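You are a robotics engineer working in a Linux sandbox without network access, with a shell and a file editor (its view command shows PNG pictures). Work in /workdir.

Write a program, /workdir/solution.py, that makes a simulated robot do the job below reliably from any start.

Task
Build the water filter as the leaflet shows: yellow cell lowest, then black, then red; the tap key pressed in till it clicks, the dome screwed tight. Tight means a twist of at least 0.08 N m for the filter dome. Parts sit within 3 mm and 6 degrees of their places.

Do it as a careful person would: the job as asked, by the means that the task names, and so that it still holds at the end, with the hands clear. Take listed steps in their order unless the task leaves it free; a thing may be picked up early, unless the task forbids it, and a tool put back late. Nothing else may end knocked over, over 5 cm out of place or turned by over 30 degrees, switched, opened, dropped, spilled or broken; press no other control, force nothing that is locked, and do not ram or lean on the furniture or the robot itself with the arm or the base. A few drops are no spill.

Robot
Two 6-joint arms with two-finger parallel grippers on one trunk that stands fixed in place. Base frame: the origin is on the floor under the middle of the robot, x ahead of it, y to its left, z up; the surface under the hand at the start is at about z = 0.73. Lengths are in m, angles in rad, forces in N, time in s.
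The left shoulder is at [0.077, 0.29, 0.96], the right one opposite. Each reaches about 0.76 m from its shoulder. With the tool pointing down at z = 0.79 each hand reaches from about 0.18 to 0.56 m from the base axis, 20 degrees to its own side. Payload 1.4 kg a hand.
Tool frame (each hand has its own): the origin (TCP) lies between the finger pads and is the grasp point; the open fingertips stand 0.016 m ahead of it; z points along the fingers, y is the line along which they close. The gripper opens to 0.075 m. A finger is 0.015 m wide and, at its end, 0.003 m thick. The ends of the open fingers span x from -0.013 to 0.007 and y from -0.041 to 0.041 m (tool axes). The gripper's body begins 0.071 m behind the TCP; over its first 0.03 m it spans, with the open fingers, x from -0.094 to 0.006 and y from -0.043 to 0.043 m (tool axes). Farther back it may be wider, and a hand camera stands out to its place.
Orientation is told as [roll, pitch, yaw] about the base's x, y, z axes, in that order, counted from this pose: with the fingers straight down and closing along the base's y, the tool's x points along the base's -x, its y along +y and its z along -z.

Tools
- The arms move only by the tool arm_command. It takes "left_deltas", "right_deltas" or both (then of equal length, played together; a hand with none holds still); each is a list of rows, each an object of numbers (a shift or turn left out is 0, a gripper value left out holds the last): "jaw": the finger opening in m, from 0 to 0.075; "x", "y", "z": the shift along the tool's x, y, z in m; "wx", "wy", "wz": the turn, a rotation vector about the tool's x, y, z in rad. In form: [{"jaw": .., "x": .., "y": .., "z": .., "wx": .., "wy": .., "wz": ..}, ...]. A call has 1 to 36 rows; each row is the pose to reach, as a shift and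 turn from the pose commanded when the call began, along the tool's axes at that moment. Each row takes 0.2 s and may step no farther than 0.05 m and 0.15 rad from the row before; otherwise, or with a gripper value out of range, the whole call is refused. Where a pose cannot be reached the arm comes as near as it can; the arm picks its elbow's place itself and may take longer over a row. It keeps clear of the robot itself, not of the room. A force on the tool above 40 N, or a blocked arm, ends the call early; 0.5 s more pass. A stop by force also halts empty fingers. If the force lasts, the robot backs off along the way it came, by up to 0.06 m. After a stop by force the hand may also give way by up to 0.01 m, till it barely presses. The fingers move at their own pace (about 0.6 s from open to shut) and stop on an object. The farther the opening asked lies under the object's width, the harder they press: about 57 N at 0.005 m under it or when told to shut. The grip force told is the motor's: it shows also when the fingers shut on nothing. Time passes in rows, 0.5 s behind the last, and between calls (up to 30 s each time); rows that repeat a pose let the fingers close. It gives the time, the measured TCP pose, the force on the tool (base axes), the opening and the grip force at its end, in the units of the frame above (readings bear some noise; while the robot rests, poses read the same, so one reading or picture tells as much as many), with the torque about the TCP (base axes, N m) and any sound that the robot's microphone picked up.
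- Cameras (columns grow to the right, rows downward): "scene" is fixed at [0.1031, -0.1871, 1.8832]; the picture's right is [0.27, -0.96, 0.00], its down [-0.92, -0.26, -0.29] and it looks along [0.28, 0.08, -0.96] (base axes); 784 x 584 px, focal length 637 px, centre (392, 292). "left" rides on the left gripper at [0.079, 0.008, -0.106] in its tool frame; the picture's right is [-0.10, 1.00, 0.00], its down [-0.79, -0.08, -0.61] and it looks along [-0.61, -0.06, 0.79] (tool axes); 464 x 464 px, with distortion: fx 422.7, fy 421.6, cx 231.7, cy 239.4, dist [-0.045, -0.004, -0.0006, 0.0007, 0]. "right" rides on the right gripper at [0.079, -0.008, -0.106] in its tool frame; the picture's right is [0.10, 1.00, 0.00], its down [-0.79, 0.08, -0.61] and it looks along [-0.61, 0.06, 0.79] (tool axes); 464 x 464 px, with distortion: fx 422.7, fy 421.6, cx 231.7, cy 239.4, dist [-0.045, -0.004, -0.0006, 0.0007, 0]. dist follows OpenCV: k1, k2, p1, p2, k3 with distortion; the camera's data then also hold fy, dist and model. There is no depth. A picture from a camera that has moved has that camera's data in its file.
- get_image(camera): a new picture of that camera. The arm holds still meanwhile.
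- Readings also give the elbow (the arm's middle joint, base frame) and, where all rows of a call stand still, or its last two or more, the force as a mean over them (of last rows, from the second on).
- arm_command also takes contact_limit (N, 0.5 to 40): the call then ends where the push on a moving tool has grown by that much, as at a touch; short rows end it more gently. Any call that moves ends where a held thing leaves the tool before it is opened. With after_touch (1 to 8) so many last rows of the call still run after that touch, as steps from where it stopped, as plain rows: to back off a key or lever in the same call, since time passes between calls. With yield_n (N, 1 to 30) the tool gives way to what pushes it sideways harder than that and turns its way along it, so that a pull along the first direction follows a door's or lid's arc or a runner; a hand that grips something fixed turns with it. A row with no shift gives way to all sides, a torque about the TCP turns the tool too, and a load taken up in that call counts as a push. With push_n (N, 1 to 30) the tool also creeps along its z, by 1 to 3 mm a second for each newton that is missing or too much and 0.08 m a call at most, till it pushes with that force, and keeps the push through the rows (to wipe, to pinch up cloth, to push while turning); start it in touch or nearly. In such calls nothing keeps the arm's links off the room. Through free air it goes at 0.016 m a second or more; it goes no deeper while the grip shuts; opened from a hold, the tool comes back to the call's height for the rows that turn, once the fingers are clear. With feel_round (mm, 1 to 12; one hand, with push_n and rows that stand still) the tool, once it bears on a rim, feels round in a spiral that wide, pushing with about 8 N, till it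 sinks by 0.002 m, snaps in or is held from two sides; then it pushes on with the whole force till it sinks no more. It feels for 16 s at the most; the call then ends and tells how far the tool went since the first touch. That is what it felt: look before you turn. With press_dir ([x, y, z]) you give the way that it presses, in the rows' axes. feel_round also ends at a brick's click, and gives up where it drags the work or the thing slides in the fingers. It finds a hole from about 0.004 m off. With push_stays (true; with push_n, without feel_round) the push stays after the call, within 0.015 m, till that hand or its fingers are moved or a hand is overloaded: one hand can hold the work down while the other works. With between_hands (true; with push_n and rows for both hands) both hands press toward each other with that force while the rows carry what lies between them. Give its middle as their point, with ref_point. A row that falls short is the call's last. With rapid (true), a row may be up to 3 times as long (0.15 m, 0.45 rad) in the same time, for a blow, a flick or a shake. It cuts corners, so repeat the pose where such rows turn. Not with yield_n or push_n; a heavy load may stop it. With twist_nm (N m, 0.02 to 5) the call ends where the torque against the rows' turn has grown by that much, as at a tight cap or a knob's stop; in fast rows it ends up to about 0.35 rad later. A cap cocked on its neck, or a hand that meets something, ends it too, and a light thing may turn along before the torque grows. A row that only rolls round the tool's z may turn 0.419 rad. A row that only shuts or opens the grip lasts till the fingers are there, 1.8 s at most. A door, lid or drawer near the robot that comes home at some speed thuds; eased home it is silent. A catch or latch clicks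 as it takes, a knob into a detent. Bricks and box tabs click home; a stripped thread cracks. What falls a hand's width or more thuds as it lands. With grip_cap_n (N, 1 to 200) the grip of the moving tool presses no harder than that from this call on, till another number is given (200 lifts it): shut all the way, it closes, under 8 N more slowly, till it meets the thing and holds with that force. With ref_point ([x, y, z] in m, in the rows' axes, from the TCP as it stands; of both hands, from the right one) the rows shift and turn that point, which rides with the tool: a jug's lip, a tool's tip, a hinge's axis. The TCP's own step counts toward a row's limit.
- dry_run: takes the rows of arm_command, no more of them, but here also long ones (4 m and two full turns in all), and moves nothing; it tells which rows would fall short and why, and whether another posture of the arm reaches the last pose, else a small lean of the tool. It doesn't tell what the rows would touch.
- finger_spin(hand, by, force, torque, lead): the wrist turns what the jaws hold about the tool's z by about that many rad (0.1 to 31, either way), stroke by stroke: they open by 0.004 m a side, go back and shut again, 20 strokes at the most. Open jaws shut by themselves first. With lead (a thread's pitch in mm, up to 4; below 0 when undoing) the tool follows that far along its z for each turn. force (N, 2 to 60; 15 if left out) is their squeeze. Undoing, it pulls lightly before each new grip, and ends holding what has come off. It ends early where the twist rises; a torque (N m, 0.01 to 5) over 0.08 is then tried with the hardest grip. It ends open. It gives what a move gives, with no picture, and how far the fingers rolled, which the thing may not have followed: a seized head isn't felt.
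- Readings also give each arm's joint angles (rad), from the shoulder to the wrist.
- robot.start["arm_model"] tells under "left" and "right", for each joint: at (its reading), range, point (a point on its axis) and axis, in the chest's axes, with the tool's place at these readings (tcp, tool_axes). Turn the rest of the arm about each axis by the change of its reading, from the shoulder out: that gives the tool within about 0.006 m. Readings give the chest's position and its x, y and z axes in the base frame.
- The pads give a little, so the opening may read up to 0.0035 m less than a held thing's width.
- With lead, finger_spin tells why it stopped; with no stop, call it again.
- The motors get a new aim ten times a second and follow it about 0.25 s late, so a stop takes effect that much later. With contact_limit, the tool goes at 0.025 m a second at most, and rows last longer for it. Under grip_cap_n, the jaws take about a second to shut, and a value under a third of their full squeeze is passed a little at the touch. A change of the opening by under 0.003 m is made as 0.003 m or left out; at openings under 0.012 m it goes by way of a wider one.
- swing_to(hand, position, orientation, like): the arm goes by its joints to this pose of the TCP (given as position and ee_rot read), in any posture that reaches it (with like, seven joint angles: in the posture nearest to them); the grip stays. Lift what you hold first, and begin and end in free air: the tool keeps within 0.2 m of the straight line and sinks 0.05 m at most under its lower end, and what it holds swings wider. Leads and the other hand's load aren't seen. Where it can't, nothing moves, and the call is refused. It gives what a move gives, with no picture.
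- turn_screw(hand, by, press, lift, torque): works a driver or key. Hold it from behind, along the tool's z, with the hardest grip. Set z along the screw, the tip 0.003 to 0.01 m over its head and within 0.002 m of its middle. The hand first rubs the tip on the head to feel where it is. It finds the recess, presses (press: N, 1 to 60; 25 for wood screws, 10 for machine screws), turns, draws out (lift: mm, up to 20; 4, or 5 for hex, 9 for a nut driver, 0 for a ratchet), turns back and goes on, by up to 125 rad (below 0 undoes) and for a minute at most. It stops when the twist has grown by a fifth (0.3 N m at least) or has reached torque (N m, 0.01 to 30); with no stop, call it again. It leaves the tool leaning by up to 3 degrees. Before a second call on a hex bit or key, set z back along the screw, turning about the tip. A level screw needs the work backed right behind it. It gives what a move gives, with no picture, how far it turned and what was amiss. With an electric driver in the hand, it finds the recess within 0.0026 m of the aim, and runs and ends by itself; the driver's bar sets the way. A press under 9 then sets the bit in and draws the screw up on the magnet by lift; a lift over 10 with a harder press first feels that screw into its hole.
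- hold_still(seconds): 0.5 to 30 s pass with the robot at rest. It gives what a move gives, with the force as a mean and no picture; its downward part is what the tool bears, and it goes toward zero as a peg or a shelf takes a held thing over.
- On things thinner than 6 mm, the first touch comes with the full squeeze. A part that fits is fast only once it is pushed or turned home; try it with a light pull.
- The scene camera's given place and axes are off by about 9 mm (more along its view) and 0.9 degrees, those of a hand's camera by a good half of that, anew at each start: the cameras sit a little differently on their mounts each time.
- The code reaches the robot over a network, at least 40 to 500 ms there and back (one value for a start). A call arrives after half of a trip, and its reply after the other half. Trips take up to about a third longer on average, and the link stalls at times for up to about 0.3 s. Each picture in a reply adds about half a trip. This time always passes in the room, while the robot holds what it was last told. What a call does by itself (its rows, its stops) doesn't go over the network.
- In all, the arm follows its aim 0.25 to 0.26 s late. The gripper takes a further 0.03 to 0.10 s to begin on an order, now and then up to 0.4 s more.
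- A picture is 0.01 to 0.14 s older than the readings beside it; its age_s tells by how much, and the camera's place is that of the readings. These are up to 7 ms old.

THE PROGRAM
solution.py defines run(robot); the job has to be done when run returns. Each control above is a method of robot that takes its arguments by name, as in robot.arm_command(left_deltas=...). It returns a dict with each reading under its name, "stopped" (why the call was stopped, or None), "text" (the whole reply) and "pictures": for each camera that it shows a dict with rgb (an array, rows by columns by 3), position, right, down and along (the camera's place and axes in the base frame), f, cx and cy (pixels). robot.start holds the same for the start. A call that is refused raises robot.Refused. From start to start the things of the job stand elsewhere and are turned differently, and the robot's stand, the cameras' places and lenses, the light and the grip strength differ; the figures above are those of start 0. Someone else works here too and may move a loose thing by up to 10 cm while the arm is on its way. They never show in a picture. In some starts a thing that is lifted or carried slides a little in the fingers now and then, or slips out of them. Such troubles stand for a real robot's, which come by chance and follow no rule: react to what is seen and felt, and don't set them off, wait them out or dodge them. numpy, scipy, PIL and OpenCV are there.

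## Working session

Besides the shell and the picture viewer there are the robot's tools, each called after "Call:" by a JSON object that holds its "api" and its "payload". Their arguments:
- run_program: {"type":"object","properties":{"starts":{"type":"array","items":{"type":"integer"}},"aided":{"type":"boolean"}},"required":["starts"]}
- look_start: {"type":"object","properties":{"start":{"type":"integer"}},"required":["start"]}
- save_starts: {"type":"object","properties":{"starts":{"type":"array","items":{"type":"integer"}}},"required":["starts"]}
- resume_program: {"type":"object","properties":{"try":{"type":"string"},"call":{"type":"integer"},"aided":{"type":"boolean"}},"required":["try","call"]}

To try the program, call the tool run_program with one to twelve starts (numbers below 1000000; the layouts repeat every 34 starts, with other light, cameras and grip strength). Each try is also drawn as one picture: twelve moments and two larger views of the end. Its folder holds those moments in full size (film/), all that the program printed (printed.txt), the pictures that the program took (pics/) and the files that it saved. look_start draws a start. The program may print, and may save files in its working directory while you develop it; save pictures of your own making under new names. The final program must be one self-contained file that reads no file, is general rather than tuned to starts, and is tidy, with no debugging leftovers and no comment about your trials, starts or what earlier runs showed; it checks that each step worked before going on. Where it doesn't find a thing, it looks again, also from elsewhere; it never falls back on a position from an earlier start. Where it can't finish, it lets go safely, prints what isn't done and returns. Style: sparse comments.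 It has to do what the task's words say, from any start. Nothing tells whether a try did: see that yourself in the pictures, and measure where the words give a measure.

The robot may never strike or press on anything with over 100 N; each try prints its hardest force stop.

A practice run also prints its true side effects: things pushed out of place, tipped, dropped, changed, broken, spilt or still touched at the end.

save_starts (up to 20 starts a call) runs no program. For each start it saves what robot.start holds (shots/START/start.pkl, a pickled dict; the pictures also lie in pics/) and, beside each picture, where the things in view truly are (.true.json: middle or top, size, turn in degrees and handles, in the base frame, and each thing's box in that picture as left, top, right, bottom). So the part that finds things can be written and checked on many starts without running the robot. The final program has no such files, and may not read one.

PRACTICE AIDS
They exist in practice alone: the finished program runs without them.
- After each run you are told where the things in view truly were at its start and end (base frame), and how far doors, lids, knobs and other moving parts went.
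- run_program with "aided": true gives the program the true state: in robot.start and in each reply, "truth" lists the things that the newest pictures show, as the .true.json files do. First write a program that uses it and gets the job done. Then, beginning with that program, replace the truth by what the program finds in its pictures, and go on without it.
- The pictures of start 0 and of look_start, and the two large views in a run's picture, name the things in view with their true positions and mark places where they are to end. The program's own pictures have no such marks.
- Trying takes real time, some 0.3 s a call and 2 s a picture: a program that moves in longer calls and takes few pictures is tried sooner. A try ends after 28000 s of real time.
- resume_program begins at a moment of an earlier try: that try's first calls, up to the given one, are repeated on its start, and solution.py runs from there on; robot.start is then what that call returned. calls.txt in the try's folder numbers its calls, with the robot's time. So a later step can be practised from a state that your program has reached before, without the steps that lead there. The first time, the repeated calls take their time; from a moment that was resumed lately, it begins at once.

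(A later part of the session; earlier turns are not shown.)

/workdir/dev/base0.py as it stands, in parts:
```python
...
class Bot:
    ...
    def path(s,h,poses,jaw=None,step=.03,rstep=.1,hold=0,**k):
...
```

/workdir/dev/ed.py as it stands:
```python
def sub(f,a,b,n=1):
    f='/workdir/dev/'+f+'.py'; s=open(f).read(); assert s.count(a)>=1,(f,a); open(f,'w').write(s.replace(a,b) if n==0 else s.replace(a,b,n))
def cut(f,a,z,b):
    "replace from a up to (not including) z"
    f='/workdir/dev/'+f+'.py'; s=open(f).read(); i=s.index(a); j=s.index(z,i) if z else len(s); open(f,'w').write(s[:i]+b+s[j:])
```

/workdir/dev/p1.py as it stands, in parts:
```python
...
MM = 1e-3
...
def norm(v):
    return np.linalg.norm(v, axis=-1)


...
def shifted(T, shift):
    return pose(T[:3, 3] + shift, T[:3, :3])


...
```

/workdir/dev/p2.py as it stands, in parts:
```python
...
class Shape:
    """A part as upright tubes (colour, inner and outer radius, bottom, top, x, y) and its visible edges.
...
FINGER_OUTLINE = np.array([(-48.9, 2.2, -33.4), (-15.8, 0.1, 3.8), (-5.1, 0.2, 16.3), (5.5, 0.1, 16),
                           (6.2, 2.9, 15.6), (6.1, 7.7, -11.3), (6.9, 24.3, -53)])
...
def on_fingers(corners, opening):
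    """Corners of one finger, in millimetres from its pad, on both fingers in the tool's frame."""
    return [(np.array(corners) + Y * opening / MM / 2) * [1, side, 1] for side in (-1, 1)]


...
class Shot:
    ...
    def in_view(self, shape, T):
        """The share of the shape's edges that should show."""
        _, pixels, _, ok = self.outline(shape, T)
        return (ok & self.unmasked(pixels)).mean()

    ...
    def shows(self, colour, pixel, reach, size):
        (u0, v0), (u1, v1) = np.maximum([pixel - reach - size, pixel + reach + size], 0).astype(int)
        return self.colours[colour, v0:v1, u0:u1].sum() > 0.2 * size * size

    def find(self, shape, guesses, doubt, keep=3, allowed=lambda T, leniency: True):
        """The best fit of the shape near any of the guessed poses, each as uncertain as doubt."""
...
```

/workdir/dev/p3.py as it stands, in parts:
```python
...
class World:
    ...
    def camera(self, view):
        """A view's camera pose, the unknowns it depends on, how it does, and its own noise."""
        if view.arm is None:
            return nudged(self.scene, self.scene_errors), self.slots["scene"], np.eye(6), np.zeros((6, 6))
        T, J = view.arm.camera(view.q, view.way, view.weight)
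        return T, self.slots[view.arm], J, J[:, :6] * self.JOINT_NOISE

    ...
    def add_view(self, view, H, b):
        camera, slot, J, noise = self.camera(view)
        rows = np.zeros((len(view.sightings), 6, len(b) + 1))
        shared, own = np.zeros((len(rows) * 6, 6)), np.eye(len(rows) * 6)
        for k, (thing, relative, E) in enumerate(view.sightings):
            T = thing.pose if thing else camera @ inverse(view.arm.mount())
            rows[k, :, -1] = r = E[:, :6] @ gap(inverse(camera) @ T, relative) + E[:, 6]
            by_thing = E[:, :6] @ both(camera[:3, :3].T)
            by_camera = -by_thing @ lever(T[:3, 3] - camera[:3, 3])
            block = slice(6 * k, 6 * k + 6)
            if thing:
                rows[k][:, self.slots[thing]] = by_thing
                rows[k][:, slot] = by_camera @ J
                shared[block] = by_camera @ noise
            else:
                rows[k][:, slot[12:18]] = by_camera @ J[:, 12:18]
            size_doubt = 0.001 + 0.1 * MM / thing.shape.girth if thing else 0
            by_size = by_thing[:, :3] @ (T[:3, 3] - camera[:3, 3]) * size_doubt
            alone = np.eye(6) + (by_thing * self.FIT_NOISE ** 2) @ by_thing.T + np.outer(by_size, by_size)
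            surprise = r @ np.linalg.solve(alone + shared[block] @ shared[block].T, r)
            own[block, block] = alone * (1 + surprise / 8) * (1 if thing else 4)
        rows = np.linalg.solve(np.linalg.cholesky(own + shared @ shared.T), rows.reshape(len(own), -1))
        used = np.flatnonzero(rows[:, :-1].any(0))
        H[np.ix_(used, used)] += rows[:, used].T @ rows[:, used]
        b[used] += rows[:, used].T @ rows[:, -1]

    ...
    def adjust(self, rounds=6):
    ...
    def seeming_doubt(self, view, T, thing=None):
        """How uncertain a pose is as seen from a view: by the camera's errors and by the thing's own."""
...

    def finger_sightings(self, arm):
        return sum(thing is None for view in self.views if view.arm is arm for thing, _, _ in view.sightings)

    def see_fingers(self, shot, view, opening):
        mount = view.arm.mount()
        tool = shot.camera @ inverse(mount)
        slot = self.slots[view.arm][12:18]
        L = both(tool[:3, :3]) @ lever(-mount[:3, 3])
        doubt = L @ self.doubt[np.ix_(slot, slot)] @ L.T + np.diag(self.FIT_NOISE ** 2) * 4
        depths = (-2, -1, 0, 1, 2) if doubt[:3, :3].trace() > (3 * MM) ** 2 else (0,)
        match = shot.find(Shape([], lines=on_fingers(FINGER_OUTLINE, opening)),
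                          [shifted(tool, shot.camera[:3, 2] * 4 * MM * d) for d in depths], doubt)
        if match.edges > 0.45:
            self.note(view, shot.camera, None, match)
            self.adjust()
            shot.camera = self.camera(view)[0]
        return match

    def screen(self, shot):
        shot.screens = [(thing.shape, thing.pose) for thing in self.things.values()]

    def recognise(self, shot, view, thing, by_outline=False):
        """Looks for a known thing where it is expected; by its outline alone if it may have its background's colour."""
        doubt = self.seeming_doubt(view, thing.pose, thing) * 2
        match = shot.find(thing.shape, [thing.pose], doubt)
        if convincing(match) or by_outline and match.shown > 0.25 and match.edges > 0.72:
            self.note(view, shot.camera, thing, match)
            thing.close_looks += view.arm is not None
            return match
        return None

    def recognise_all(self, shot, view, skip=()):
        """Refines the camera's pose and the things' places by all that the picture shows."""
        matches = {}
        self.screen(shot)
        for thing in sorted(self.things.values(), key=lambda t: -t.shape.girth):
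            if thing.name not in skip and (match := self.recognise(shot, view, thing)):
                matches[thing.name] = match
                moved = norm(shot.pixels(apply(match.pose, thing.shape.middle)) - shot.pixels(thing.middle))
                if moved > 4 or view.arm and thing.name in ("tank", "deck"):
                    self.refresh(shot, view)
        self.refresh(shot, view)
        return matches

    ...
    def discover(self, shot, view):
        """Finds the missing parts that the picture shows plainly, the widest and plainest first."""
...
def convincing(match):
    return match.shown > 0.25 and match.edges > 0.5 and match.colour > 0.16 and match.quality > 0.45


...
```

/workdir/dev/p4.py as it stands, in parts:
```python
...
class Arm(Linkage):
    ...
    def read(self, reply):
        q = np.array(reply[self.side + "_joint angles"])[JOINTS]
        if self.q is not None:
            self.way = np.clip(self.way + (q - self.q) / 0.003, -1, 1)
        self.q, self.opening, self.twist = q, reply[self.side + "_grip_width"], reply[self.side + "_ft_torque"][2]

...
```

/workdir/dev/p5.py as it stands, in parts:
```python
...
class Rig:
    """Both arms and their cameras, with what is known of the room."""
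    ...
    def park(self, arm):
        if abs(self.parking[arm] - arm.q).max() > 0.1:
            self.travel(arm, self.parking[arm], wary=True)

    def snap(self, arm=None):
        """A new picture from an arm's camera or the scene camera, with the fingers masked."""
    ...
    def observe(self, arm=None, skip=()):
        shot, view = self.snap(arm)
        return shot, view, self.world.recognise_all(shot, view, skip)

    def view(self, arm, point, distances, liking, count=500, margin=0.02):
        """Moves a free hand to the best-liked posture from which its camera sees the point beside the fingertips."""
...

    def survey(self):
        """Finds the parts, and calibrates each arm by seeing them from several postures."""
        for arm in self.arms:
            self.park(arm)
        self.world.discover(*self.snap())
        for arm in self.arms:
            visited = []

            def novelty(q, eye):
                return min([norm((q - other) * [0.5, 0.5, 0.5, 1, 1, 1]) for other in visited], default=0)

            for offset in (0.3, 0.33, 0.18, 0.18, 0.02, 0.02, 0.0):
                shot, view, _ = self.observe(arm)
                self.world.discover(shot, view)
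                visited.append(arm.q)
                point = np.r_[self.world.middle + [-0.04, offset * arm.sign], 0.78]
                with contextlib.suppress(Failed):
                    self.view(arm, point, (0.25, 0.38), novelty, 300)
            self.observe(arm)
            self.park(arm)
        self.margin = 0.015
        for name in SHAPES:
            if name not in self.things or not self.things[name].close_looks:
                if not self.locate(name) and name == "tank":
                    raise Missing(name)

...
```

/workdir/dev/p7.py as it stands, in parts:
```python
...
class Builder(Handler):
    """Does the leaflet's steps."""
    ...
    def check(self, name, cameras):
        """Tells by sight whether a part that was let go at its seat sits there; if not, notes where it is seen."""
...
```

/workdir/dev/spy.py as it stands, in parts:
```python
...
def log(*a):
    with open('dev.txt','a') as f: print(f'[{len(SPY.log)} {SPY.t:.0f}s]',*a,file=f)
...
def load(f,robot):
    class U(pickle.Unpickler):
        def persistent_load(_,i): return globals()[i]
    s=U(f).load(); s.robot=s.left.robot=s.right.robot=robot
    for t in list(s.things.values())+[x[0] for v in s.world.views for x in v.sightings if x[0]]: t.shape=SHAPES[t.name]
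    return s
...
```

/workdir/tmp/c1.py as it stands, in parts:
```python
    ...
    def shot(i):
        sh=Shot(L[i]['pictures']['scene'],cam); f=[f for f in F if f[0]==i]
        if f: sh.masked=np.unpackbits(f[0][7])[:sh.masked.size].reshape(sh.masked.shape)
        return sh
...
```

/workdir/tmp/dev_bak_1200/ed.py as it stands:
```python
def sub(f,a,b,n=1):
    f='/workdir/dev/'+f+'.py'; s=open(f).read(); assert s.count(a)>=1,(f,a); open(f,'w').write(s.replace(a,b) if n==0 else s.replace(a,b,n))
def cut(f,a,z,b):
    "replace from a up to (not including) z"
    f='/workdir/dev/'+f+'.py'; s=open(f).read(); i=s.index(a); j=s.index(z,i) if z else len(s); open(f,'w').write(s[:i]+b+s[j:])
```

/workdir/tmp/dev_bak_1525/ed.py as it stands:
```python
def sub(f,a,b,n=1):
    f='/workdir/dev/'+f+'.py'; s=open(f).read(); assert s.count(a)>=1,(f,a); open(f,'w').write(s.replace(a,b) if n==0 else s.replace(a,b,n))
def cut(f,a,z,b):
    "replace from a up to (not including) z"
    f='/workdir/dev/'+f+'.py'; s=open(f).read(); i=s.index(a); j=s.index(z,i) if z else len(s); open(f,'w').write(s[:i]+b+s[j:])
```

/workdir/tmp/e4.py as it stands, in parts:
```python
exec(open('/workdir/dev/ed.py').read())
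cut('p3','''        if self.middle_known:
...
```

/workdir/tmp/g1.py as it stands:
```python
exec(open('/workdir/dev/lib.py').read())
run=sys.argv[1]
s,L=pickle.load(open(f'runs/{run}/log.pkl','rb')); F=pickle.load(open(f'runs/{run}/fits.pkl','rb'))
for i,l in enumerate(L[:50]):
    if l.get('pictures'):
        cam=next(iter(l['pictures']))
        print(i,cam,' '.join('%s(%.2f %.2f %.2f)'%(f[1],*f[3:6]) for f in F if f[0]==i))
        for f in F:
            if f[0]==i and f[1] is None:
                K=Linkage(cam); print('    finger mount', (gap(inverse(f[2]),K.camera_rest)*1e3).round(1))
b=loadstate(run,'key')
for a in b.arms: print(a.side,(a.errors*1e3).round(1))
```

View /workdir/tmp/s.png

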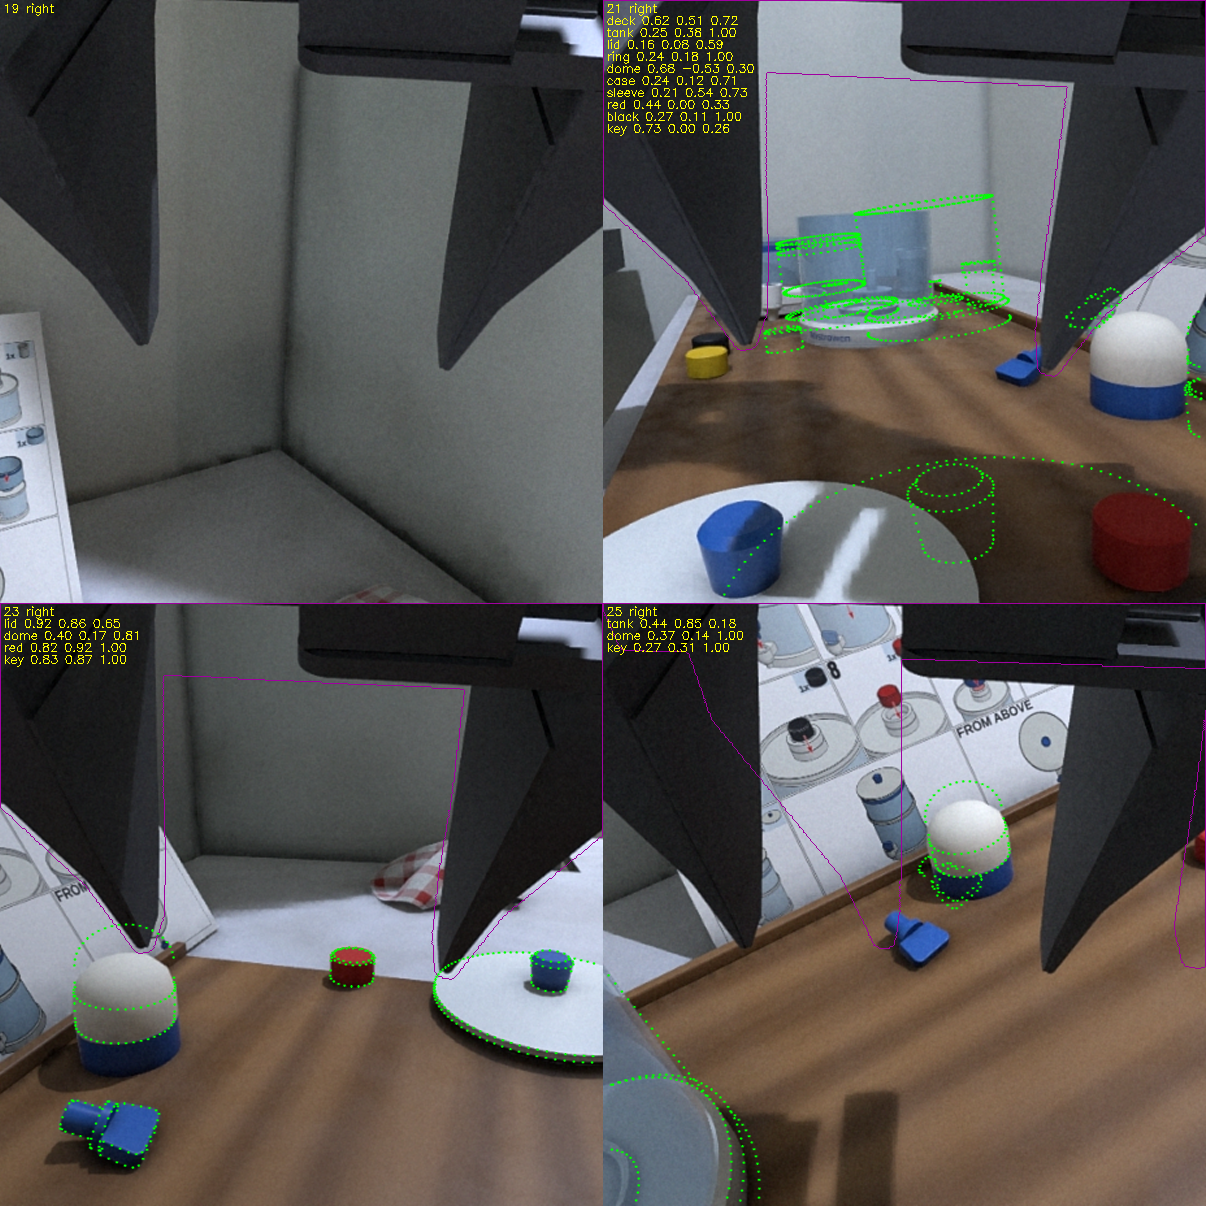

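```bash
cd /workdir; cat dev/p4.py | sed -n 1,110p; ls runs | awk -F_ '{print $1}' | uniq -c; nproc; free -g; df -h /workdir | tail -1
```

```text
# ---------------------------------------------------------------- moving the arms

JOINTS = [0, 1, 3, 4, 5, 6]


def between(A, B, stride, swing):
    """Poses on the straight way from A to B, without A."""
    d = gap(B, A)
    n = max(1, math.ceil(norm(d[:3]) / stride), math.ceil(norm(d[3:]) / swing))
    return [nudged(A, d * i / n) for i in range(1, n + 1)]


class Arm(Linkage):
    """Drives one arm's soft joints to true poses, making up for their friction."""

    STIFFNESS = np.array([80, 80, 80, 12, 12, 12])
    FRICTION = np.array([5, 9, 6, 7, 7, 6]) * 1e-3
    FINE = np.array([0.6, 0.6, 0.6, 1.2, 1.2, 2]) * 1e-3

    def __init__(self, robot, side):
        super().__init__(side)
        self.robot = robot
        self.q, self.way, self.drive, self.offset = None, np.zeros(6), np.zeros(6), np.zeros(3)
        self.held, self.grip, self.jaw, self.other, self.heard = None, 0, WIDE, None, ""
        self.read(robot.start)
        self.command = self.nominal(self.q)

    def read(self, reply):
        q = np.array(reply[self.side + "_joint angles"])[JOINTS]
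        if self.q is not None:
            self.way = np.clip(self.way + (q - self.q) / 0.003, -1, 1)
        self.q, self.opening, self.twist = q, reply[self.side + "_grip_width"], reply[self.side + "_ft_torque"][2]

    @property
    def pose(self):
        return self.tool(self.q, self.way)

    def jacobian(self, q):
        links = self.links(q)
        P, A = self.joint_lines(links)
        return np.vstack([np.cross(A, (links[5] @ self.rest)[:3, 3] - P).T, A.T])

    def send(self, commands, **options):
        """Plays joint commands, a row each. Tells why the arm stopped short, if it did."""
        poses = []
        for T in self.nominal(np.clip(commands, self.LOW, self.HIGH)):
            poses += between(poses[-1] if poses else self.command, T, 0.048, 0.145)
        while poses:
            batch, poses = poses[:36], poses[36:]
            steps = [gap(inverse(self.command) @ T, np.eye(4)).tolist() for T in batch]
            rows = [dict(zip(("x", "y", "z", "wx", "wy", "wz"), step), jaw=self.jaw) for step in steps]
            try:
                reply = self.robot.arm_command(**{self.side + "_deltas": rows}, **options)
            except self.robot.Refused as refusal:
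                raise Failed(f"a move was refused ({refusal})") from refusal
            self.read(reply)
            self.other.read(reply)
            self.heard += reply["text"]
            stopped = reply["stopped"] or "out of reach" in reply["text"]
            self.command = self.nominal(self.q) if stopped else batch[-1]
            if stopped:
                self.drive[:] = 0
            for arm in (self, self.other):
                if arm.held and (arm.opening < arm.grip / 2 or arm is self and "left the tool" in reply["text"]):
                    lost, arm.held = arm.held, None
                    raise Dropped(lost.name, (arm.pose @ lost.pose)[:3, 3])
            if stopped:
                return stopped
        return None

    def follow(self, postures, push=np.zeros(6), **options):
        """Moves the joints through the postures, pressing with a force and torque (or one for each posture)."""
        commands, mark = [], self.q.copy()
        for q, load in zip(postures, np.broadcast_to(push, (len(postures), 6))):
            turned = abs(q - mark) > self.FINE
            self.drive = np.where(turned, np.sign(q - mark), self.drive)
            mark = np.where(turned, q, mark)
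            commands.append(q + self.drive * self.FRICTION + self.jacobian(q).T @ load / self.STIFFNESS)
        return self.send(commands, **options)

    def line(self, *poses, stride=0.02, swing=0.1):
        """Postures on the straight ways from the present pose through the given ones."""
        corners = [self.pose] + [shifted(T, self.offset) for T in poses]
        postures = [self.solve(T, -0.01) for A, B in itertools.pairwise(corners) for T in between(A, B, stride, swing)]
        if any(q is None for q in postures):
            raise Unreachable
        return postures

    def glide(self, *poses, stride=0.02):
        if self.follow(self.line(*poses, stride=stride)):
            raise Failed("the arm met something")

    def settle(self, T, back=Z, within=1.2 * MM):
        """Brings the free tool to T, with fresh run-ups from the direction back where one move isn't exact enough."""
        self.glide(shifted(T, 0.008 * back), shifted(T, 0.002 * back), T, stride=0.008)
        for leniency in (1, 1.1, 1.3, 1.6, 2):
            miss = gap(T, self.pose)[:3]
            if norm(miss) < within * leniency:
                break
            self.offset = np.clip(self.offset + 0.45 * miss, -0.006, 0.006)
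            self.glide(*(shifted(T, away * back) for away in (0.01, 0.01, 0.002, 0)), stride=0.005)

    def set_jaw(self, opening, rows=3, **options):
        self.jaw = float(np.clip(opening, 0, WIDE))
        return self.send([self.q] * rows, **options)


class Body:
    """Balls that cover an arm, for keeping it clear of things."""
      1 003
      3 004
      4 005
      1 006
      1 007
      2 008
      3 009
      3 010
      8 011
      4 012
      4 013
      6 014
     12 015
      6 017
      6 018
     12 019
     12 020
      8 022
      6 023
     10 024
      4 025
     10 026
     10 027
2
               total        used        free      shared  buff/cache   available
Mem:               3           0           2           0           0           3
Swap:              0           0           0
/dev/vda        252G   21G   61G  25% /
```

```bash
cd /workdir; cat > tmp/g3.py <<'E'
import pickle,glob,numpy as np
E=[]
for f in sorted(glob.glob('runs/0[12]*/fits.pkl')):
    try: F=pickle.load(open(f,'rb'))
    except Exception: continue
    e=[round(float(x[3]),2) for x in F if x[1] is None]
    if e and min(e)<0.85: print(f,e)
    E+=e
print(len(E),np.percentile(E,[1,5,25,50]))
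E
python tmp/g3.py
```

```text
runs/014_start5/fits.pkl [0.98, 0.98, 0.98, 0.97, 0.56, 0.95, 0.97, 0.97]
runs/022_start200/fits.pkl [0.99, 0.99, 0.99, 0.95, 0.57, 0.99, 0.56, 0.94]
runs/025_start311/fits.pkl [0.99, 0.99, 0.99, 0.95, 0.99, 0.97, 0.98, 0.25, 0.2, 0.99]
runs/025_start312/fits.pkl [0.99, 0.99, 0.98, 0.92, 0.74, 0.53, 0.6, 0.53]
runs/027_start311/fits.pkl [0.99, 0.99, 0.99, 0.93, 0.99, 0.97, 0.97, 0.22, 0.2, 0.19, 0.15, 0.18, 0.32, 0.28, 0.2, 0.98, 0.98]
891 [0.316 0.92  0.96  0.98 ]
```

```bash
cd /workdir; for r in 014_start5 022_start200 025_start312; do echo $r; python tmp/g1.py $r 2>&1 | grep -A1 -E "None|^right" | grep -v "^--" | cut -c1-200 | tail -9; done
```

```text
014_start5
19 right None(0.56 0.56 0.93) dome(1.00 0.85 0.52) red(0.79 0.90 1.00)
    finger mount [12.9 -7.6 -2.  13.3 14.3  5.4]
21 right None(0.95 0.95 0.94) deck(0.64 0.58 0.47) tank(0.87 0.73 0.96) lid(0.96 0.95 0.31) ring(0.53 0.44 0.51) dome(0.94 0.83 1.00) case(0.61 0.43 0.73) sleeve(0.35 0.52 1.00) red(0.74 0.96 0.79) bl
    finger mount [  9.7 -10.5  -6.5  -1.2  -2.8  -4.9]
23 right None(0.97 0.97 0.94) lid(0.99 0.92 0.54) dome(0.98 0.83 0.68) red(0.66 0.92 0.96) key(0.67 0.88 0.47)
    finger mount [  9.5 -10.8  -6.6  -2.5  -2.1  -5.8]
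25 right None(0.97 0.97 0.94) tank(0.79 0.91 0.25) lid(0.90 0.91 0.50) dome(0.93 0.76 1.00) red(0.87 0.88 1.00) key(0.74 0.87 1.00)
    finger mount [  9.4 -10.5  -6.7  -1.6   0.2  -4. ]
right [ -1.    2.4  -5.8 -25.3  11.6   9.4   2.7   0.8   0.1   2.1 -10.4   0.6   9.7 -10.2  -6.7  -0.2  -2.3  -1.5   0.    0.1   0.   -0.3   0.1   0. ]
022_start200
19 right None(0.57 0.57 0.84)
    finger mount [ 1.2 -6.1 10.5  3.5 -2.8 -4.8]
21 right None(0.99 0.99 0.81) lid(0.96 0.90 0.87) yellow(0.81 0.90 1.00) key(0.75 0.87 1.00)
    finger mount [-2.4 -3.9 16.7 -2.1 -3.1 -2.4]
23 right None(0.56 0.56 0.85) lid(0.94 0.88 0.57) yellow(0.80 0.92 0.93) key(0.87 0.86 1.00)
    finger mount [  1.9  -1.8  12.3   2.1 -12.4   3.1]
25 right None(0.94 0.94 0.81) deck(0.76 0.67 0.98) tank(0.81 0.84 0.86) lid(0.90 0.97 0.28) ring(0.59 0.57 0.70) dome(1.00 0.84 1.00) case(0.85 0.60 1.00) sleeve(0.88 0.67 1.00) black(0.88 0.56 1.00) 
    finger mount [-2.5 -4.3 16.5 -3.8 -2.3 -4.4]
right [  1.9   5.2   5.   27.   19.2  -8.3   9.1   0.3  -2.4   1.2 -20.3   1.1  -2.5  -3.6  16.4   0.3  -2.5  -1.5   0.    0.1   0.   -0.3   0.9  -0. ]
025_start312
19 right None(0.74 0.74 0.93)
    finger mount [  4.1   0.5  -7.7   0.9  -5.9 -15.7]
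21 right None(0.53 0.53 0.89) deck(0.54 0.61 0.78) tank(0.20 0.42 1.00) lid(0.19 0.61 0.59) ring(0.13 0.24 0.82) dome(0.51 -0.10 0.53) case(0.12 0.56 1.00) sleeve(0.29 0.48 1.00) black(0.27 0.00 1.00)
    finger mount [-0.2  9.7 -0.6  0.4 -4.4 -3.1]
23 right None(0.60 0.60 0.93) lid(0.88 0.94 0.71) red(0.43 0.00 0.25) black(0.28 -0.04 0.33)
    finger mount [  4.2  -0.7  -8.   -2.1  -8.  -23.6]
25 right None(0.53 0.53 0.93) tank(0.18 0.68 0.18) lid(0.88 0.85 0.65) red(0.82 0.75 1.00) black(0.83 0.70 1.00) yellow(0.80 0.86 1.00) key(0.71 0.84 1.00)
    finger mount [  5.1  -1.6  -6.2 -10.9 -16.7 -22.3]
right [ -7.5   8.5  -1.3   0.4  12.7 -15.7  -6.   -5.2  -1.    2.1 -18.3  -0.6  -6.8   7.8   7.3   5.    5.1  -4.2   0.    0.1  -0.    0.2  -4.    0. ]
```

```bash
cd /workdir; mkdir -p tmp/sv; cat > tmp/g4.py <<'E'
import pickle,glob,os,sys
for f in sorted(glob.glob('runs/0[12]*/log.pkl')):
    run=f.split('/')[1]
    if run<'014' or os.path.exists(f'tmp/sv/{run}.pkl'): continue
    try: s,L=pickle.load(open(f,'rb'))
    except Exception as e: print(run,'bad'); continue
    idx=[i for i,l in enumerate(L) if l.get('pictures')]
    cams=[next(iter(L[i]['pictures'])) for i in idx[:17]]
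    if cams!=['scene']+['left']*8+['right']*8: print(run,'other',cams[:3]); continue
    pickle.dump((s,L[:idx[16]+1]),open(f'tmp/sv/{run}.pkl','wb'))
E
python tmp/g4.py; ls tmp/sv | wc -l; du -sh tmp/sv
cat > dev/sv.py <<'E'
# offline replay of logged surveys with today's code: python dev/sv.py TAG PART(0|1)
exec(open('/workdir/dev/lib.py').read())
def survey_of(f):
    s,L=pickle.load(open(f,'rb'))
    class R:
        start=s
        def get_image(_,camera): return cur
    Rig.out_of_view=lambda s,a:None
    b=Builder(R()); out=[]; fing={a.side:[] for a in b.arms}
    for l in L:
        if 't' in l and not l.get('pictures'):
            for a in b.arms: a.read(l)
        if l.get('pictures'):
            cur=l; cam=next(iter(l['pictures']))
            if cam=='scene': b.world.discover(*b.snap()); continue
            arm=getattr(b,cam); shot,view,m=b.observe(arm); 
            due=[n for n,t in b.things.items() if shot.in_view(t.shape,t.pose)>.5]
            b.world.discover(shot,view)
            out.append((cam,sorted(m),due,any(t is None for t,_,_ in view.sightings)))
    return dict(views=out,errors=[a.errors for a in b.arms],rest=[a.camera_rest for a in b.arms])
if __name__=='__main__':
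    tag,part=sys.argv[1],int(sys.argv[2]); fs=sorted(glob.glob('/workdir/tmp/sv/*.pkl'))
    if len(sys.argv)>3: fs=[f for f in fs if any(k in f for k in sys.argv[3:])]
    res={}
    for f in fs[part::2]:
        t=time.time(); r=res[os.path.basename(f)[:-4]]=survey_of(f)
        print(os.path.basename(f)[:-4],' '.join('%d/%d%s'%(len(set(m)&set(d)),len(d),'f'*fg) for c,m,d,fg in r['views']),'%.0fs'%(time.time()-t),flush=True)
    pickle.dump(res,open(f'/workdir/tmp/svres_{tag}_{part}.pkl','wb'))
E
(python dev/sv.py old 0 > tmp/sv_old0.txt 2>&1 &) ; timeout 560 python dev/sv.py old 1 > tmp/sv_old1.txt 2>&1; cat tmp/sv_old?.txt | sort
```

```text
91
1.3G	tmp/sv
014_start0 0/0f 2/2f 1/1f 7/8f 3/5 4/5 5/6 3/3 0/0f 7/7f 3/3f 6/6f 3/3 3/3 5/5 3/3 34s
014_start15 0/0f 2/2f 2/2f 4/7f 2/2 5/6 1/4 4/7 2/2f 9/10f 4/4f 4/4f 2/2 4/5 4/6 6/6 43s
014_start16 0/0f 1/2f 1/1f 7/8f 4/5 4/5 5/6 6/8 2/2f 2/2f 3/3f 5/7f 4/4 6/6 4/4 3/3 38s
014_start5 1/1f 3/3f 1/1f 5/7f 4/4 5/6 5/5 1/1 2/2f 7/8f 3/3f 4/4f 2/2 4/5 6/7 6/6 38s
014_start6 2/2f 1/1f 2/2f 3/7f 2/2 3/6 4/7 5/6 0/0f 5/7f 4/4f 5/5f 5/5 3/5 8/8 2/2 45s
014_start8 1/1f 2/2f 1/1f 4/9f 3/3 4/6 4/7 2/4 2/2f 6/8f 3/3f 4/4f 5/5 5/6 5/5 2/2 39s
015_start1 3/3f 0/0f 1/1f 4/8f 4/4 3/6 2/3 2/4 1/1f 6/8f 4/4f 4/4f 3/3 5/6 4/5 5/7 112s
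015_start10 4/4f 3/3f 3/3f 5/7f 2/2 4/5 3/3 5/6 0/0f 3/3f 5/7f 2/2f 2/2 3/3 4/4 1/1 51s
015_start11 0/0f 1/1f 1/1f 3/6f 3/4 1/1 3/3 5/7 1/2f 6/8f 3/4f 3/4f 3/3 4/4 2/2 4/4 36s
015_start13 3/3f 2/2f 2/2f 3/3f 6/6 5/8 6/7 6/7 0/0f 5/5f 7/9f 3/3f 2/3 5/5 2/2 3/3 46s
015_start17 0/0f 1/1f 1/1f 2/5f 1/1 4/4 3/3 2/2 1/1f 7/8f 4/5f 5/6f 4/4 4/4 4/4 4/4 47s
015_start2 5/5f 2/2f 2/2f 7/7f 6/7 5/5 4/5 7/7 0/0f 5/8f 2/2f 1/1f 2/2 4/7 6/6 5/5 50s
015_start27 0/0f 2/2f 2/2f 6/6f 6/7 3/4 3/4 4/5 1/1f 7/8f 1/2f 2/2f 3/3 4/4 5/5 4/4 76s
015_start29 0/0f 2/2f 2/2f 4/8f 4/5 6/7 3/5 3/6 0/0f 7/10f 3/3f 1/2f 4/4 6/6 5/6 5/6 35s
015_start30 0/0f 1/1f 1/1f 4/7f 2/2 6/7 8/8 5/5 1/1f 8/9f 4/4f 5/5f 4/4 3/4 2/2 5/5 38s
015_start7 0/0f 2/2f 2/2f 3/5f 4/4 3/6 7/8 3/5 0/0f 7/9f 4/4f 4/4f 3/3 4/5 6/7 6/6 45s
015_start8 1/1f 2/2f 1/1f 5/9f 3/3 4/6 4/7 2/4 2/2f 6/8f 3/3f 3/3f 5/5 6/7 5/5 2/2 35s
015_start9 0/0f 2/2f 1/1f 4/7f 2/3 4/6 4/5 3/4 0/0f 7/7f 2/2f 3/3f 4/5 6/6 3/3 2/3 44s
017_start40 3/3f 1/1f 2/2f 3/7f 1/1 4/5 4/6 4/7 0/0f 6/8f 3/3f 5/5f 5/5 3/6 6/6 3/3 40s
017_start41 1/1f 2/2f 2/2f 5/7f 2/2 4/6 5/6 3/3 1/1f 6/8f 3/3f 3/3f 3/3 3/4 6/7 3/3 39s
017_start48 1/1f 2/2f 2/2f 4/7f 2/2 3/3 3/3 5/5 0/0f 7/7f 4/4f 4/7f 3/3 4/4 6/6 2/2 35s
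017_start57 0/0f 1/1f 2/2f 5/8f 3/3 5/7 4/7 5/7 0/0f 8/9f 2/2f 3/3f 6/6 6/6 4/4 3/5 37s
018_start48 1/1f 2/2f 2/2f 4/7f 2/2 3/3 3/3 3/3 0/0f 7/8f 4/4f 4/7f 3/3 4/4 5/5 2/2 38s
```

```bash
cd /workdir; pkill -f dev/sv.py; cat tmp/sv_old0.txt | tail -3; cp -r dev tmp/dev_bak_2000; python - <<'E'
exec(open('/workdir/dev/ed.py').read())
sub('p3',"own[block, block] = alone * (1 + surprise / 8) * (1 if thing else 4)","own[block, block] = alone * (1 + surprise / 8 if thing else 4)")
sub('p3','''        depths = (-2, -1, 0, 1, 2) if doubt[:3, :3].trace() > (3 * MM) ** 2 else (0,)
        match = shot.find(Shape([], lines=on_fingers(FINGER_OUTLINE, opening)),
                          [shifted(tool, shot.camera[:3, 2] * 4 * MM * d) for d in depths], doubt)
        if match.edges > 0.45:
''','''        shifts = np.zeros((1, 3))
        if doubt[:3, :3].trace() > (3 * MM) ** 2:
            shifts = np.array(list(itertools.product((-7, 0, 7), (-7, 0, 7), range(-16, 17, 4)))) * MM
        match = shot.find(Shape([], lines=on_fingers(FINGER_OUTLINE, opening)),
                          [shifted(tool, shot.camera[:3, :3] @ shift) for shift in shifts], doubt, 8)
        if match.edges > 0.8:
''')
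sub('p3','''    def recognise(self, shot, view, thing, by_outline=False):
        """Looks for a known thing where it is expected; by its outline alone if it may have its background's colour."""
        doubt = self.seeming_doubt(view, thing.pose, thing) * 2
        match = shot.find(thing.shape, [thing.pose], doubt)
''','''    def match(self, shot, view, thing):
        return shot.find(thing.shape, [thing.pose], self.seeming_doubt(view, thing.pose, thing) * 2)

    def recognise(self, shot, view, thing, by_outline=False):
        """Looks for a known thing where it is expected; by its outline alone if it may have its background's colour."""
        match = self.match(shot, view, thing)
''')
sub('p3','''    def recognise_all(self, shot, view, skip=()):
        """Refines the camera's pose and the things' places by all that the picture shows."""
        matches = {}
        self.screen(shot)
        for thing in sorted(self.things.values(), key=lambda t: -t.shape.girth):
            if thing.name not in skip and (match := self.recognise(shot, view, thing)):
''','''    def landmarks(self, shot, view, skip):
        """The things to look for, widest first; while a hand camera's pose is vague, beginning with an unmistakable one."""
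        things = sorted((t for t in self.things.values() if t.name not in skip), key=lambda t: -t.shape.girth)
        if things and view.arm and self.seeming_doubt(view, shot.camera)[3:, 3:].trace() > 0.02 ** 2:
            quality = {t: (match := self.match(shot, view, t)).quality * convincing(match) for t in things}
            things.sort(key=lambda t: -quality[t])
            return things if quality[things[0]] > 0.65 else []
        return things

    def recognise_all(self, shot, view, skip=()):
        """Refines the camera's pose and the things' places by all that the picture shows."""
        matches = {}
        self.screen(shot)
        for thing in self.landmarks(shot, view, skip):
            if match := self.recognise(shot, view, thing):
''')
sub('p3','''    def finger_sightings(self, arm):''','''    def forget(self, arm):
        self.views = [view for view in self.views if view.arm is not arm]
        arm.errors = arm.USUAL.copy()
        self.adjust()

    def finger_sightings(self, arm):''')
cut('p5','''    def survey(self):''','''        self.margin = 0.015''','''    def calibrate(self, arm):
        """Has an arm see the parts from several postures. Tells whether they mostly showed where they should."""
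        visited, shown = [], []

        def novelty(q, eye):
            return min(norm((q - other) * [0.5, 0.5, 0.5, 1, 1, 1]) for other in visited)

        def look():
            shot, view, matches = self.observe(arm)
            shown.extend(name in matches for name, t in self.things.items() if shot.in_view(t.shape, t.pose) > 0.5)
            self.world.discover(shot, view)
            visited.append(arm.q)

        look()
        for offset in (0.3, 0.33, 0.18, 0.18, 0.02, 0.02, 0.0):
            point = np.r_[self.world.middle + [-0.04, offset * arm.sign], 0.78]
            with contextlib.suppress(Failed):
                self.view(arm, point, (0.25, 0.38), novelty, 300)
            look()
        self.park(arm)
        return sum(shown[-15:]) > 0.4 * len(shown[-15:])

    def survey(self):
        """Finds the parts, and calibrates the arms against them."""
        for arm in self.arms:
            self.park(arm)
        self.world.discover(*self.snap())
        for arm in self.arms:
            if not self.calibrate(arm):
                self.world.forget(arm)
                self.calibrate(arm)
''')
E
grep -n "def survey" -A16 dev/p5.py; grep -n "self.match\b\|\.match(" dev/p*.py
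(python dev/sv.py new 0 start311 start312 start200 014_start5 > tmp/sv_new0.txt 2>&1 &) ; python dev/sv.py new 1 start311 start312 start200 014_start5 > tmp/sv_new1.txt 2>&1; sleep 45; cat tmp/sv_new?.txt
```

```text
015_start8 1/1f 2/2f 1/1f 5/9f 3/3 4/6 4/7 2/4 2/2f 6/8f 3/3f 3/3f 5/5 6/7 5/5 2/2 35s
017_start40 3/3f 1/1f 2/2f 3/7f 1/1 4/5 4/6 4/7 0/0f 6/8f 3/3f 5/5f 5/5 3/6 6/6 3/3 40s
017_start46 4/4f 2/2f 2/2f 4/7f 3/3 2/3 6/7 5/6 0/0f 6/8f 2/2f 2/2f 3/4 3/5 6/6 5/5 89s
118:    def survey(self):
119-        """Finds the parts, and calibrates the arms against them."""
120-        for arm in self.arms:
121-            self.park(arm)
122-        self.world.discover(*self.snap())
123-        for arm in self.arms:
124-            if not self.calibrate(arm):
125-                self.world.forget(arm)
126-                self.calibrate(arm)
127-        self.margin = 0.015
128-        for name in SHAPES:
129-            if name not in self.things or not self.things[name].close_looks:
130-                if not self.locate(name) and name == "tank":
131-                    raise Missing(name)
132-
133-    def review(self):
134-        """Checks in a scene picture that the loose parts are where they were, and finds those that aren't."""
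dev/p3.py:179:        match = self.match(shot, view, thing)
dev/p3.py:190:            quality = {t: (match := self.match(shot, view, t)).quality * convincing(match) for t in things}
014_start5 1/1f 3/3f 1/1f 5/7f 4/4 5/6 5/5 1/1 2/2f 7/8f 3/3f 4/4f 2/2 4/5 6/7 6/6 45s
025_start311 1/1f 3/3f 1/1f 6/7f 3/3 5/5 6/6 5/7 0/0f 8/9f 4/4f 2/2f 2/2 5/6 6/7 5/5 42s
027_start311 1/1f 3/3f 1/1f 6/7f 3/3 5/5 6/6 5/7 0/0f 8/9f 4/4f 2/2f 2/2 7/7 6/7 5/5 38s
022_start200 0/0f 1/1f 0/1f 3/6f 2/2 3/4 4/4 4/4 0/0f 3/3f 3/3f 8/8f 4/4 2/2 3/3 2/2 42s
025_start312 0/0f 2/2f 2/2f 5/8f 3/3 3/6 4/6 3/7 0/0f 6/8f 4/4f 5/5f 4/4 3/5 5/8 3/3 44s
```

```bash
cd /workdir
(python dev/sv.py new 0 > tmp/sv_new0.txt 2>&1 &) ; python dev/sv.py new 1 > tmp/sv_new1.txt 2>&1; echo done
```

```text
Still running in the background as job /tmp/bash_jobs.1000/900f53cf1650 (pid 15138).
```

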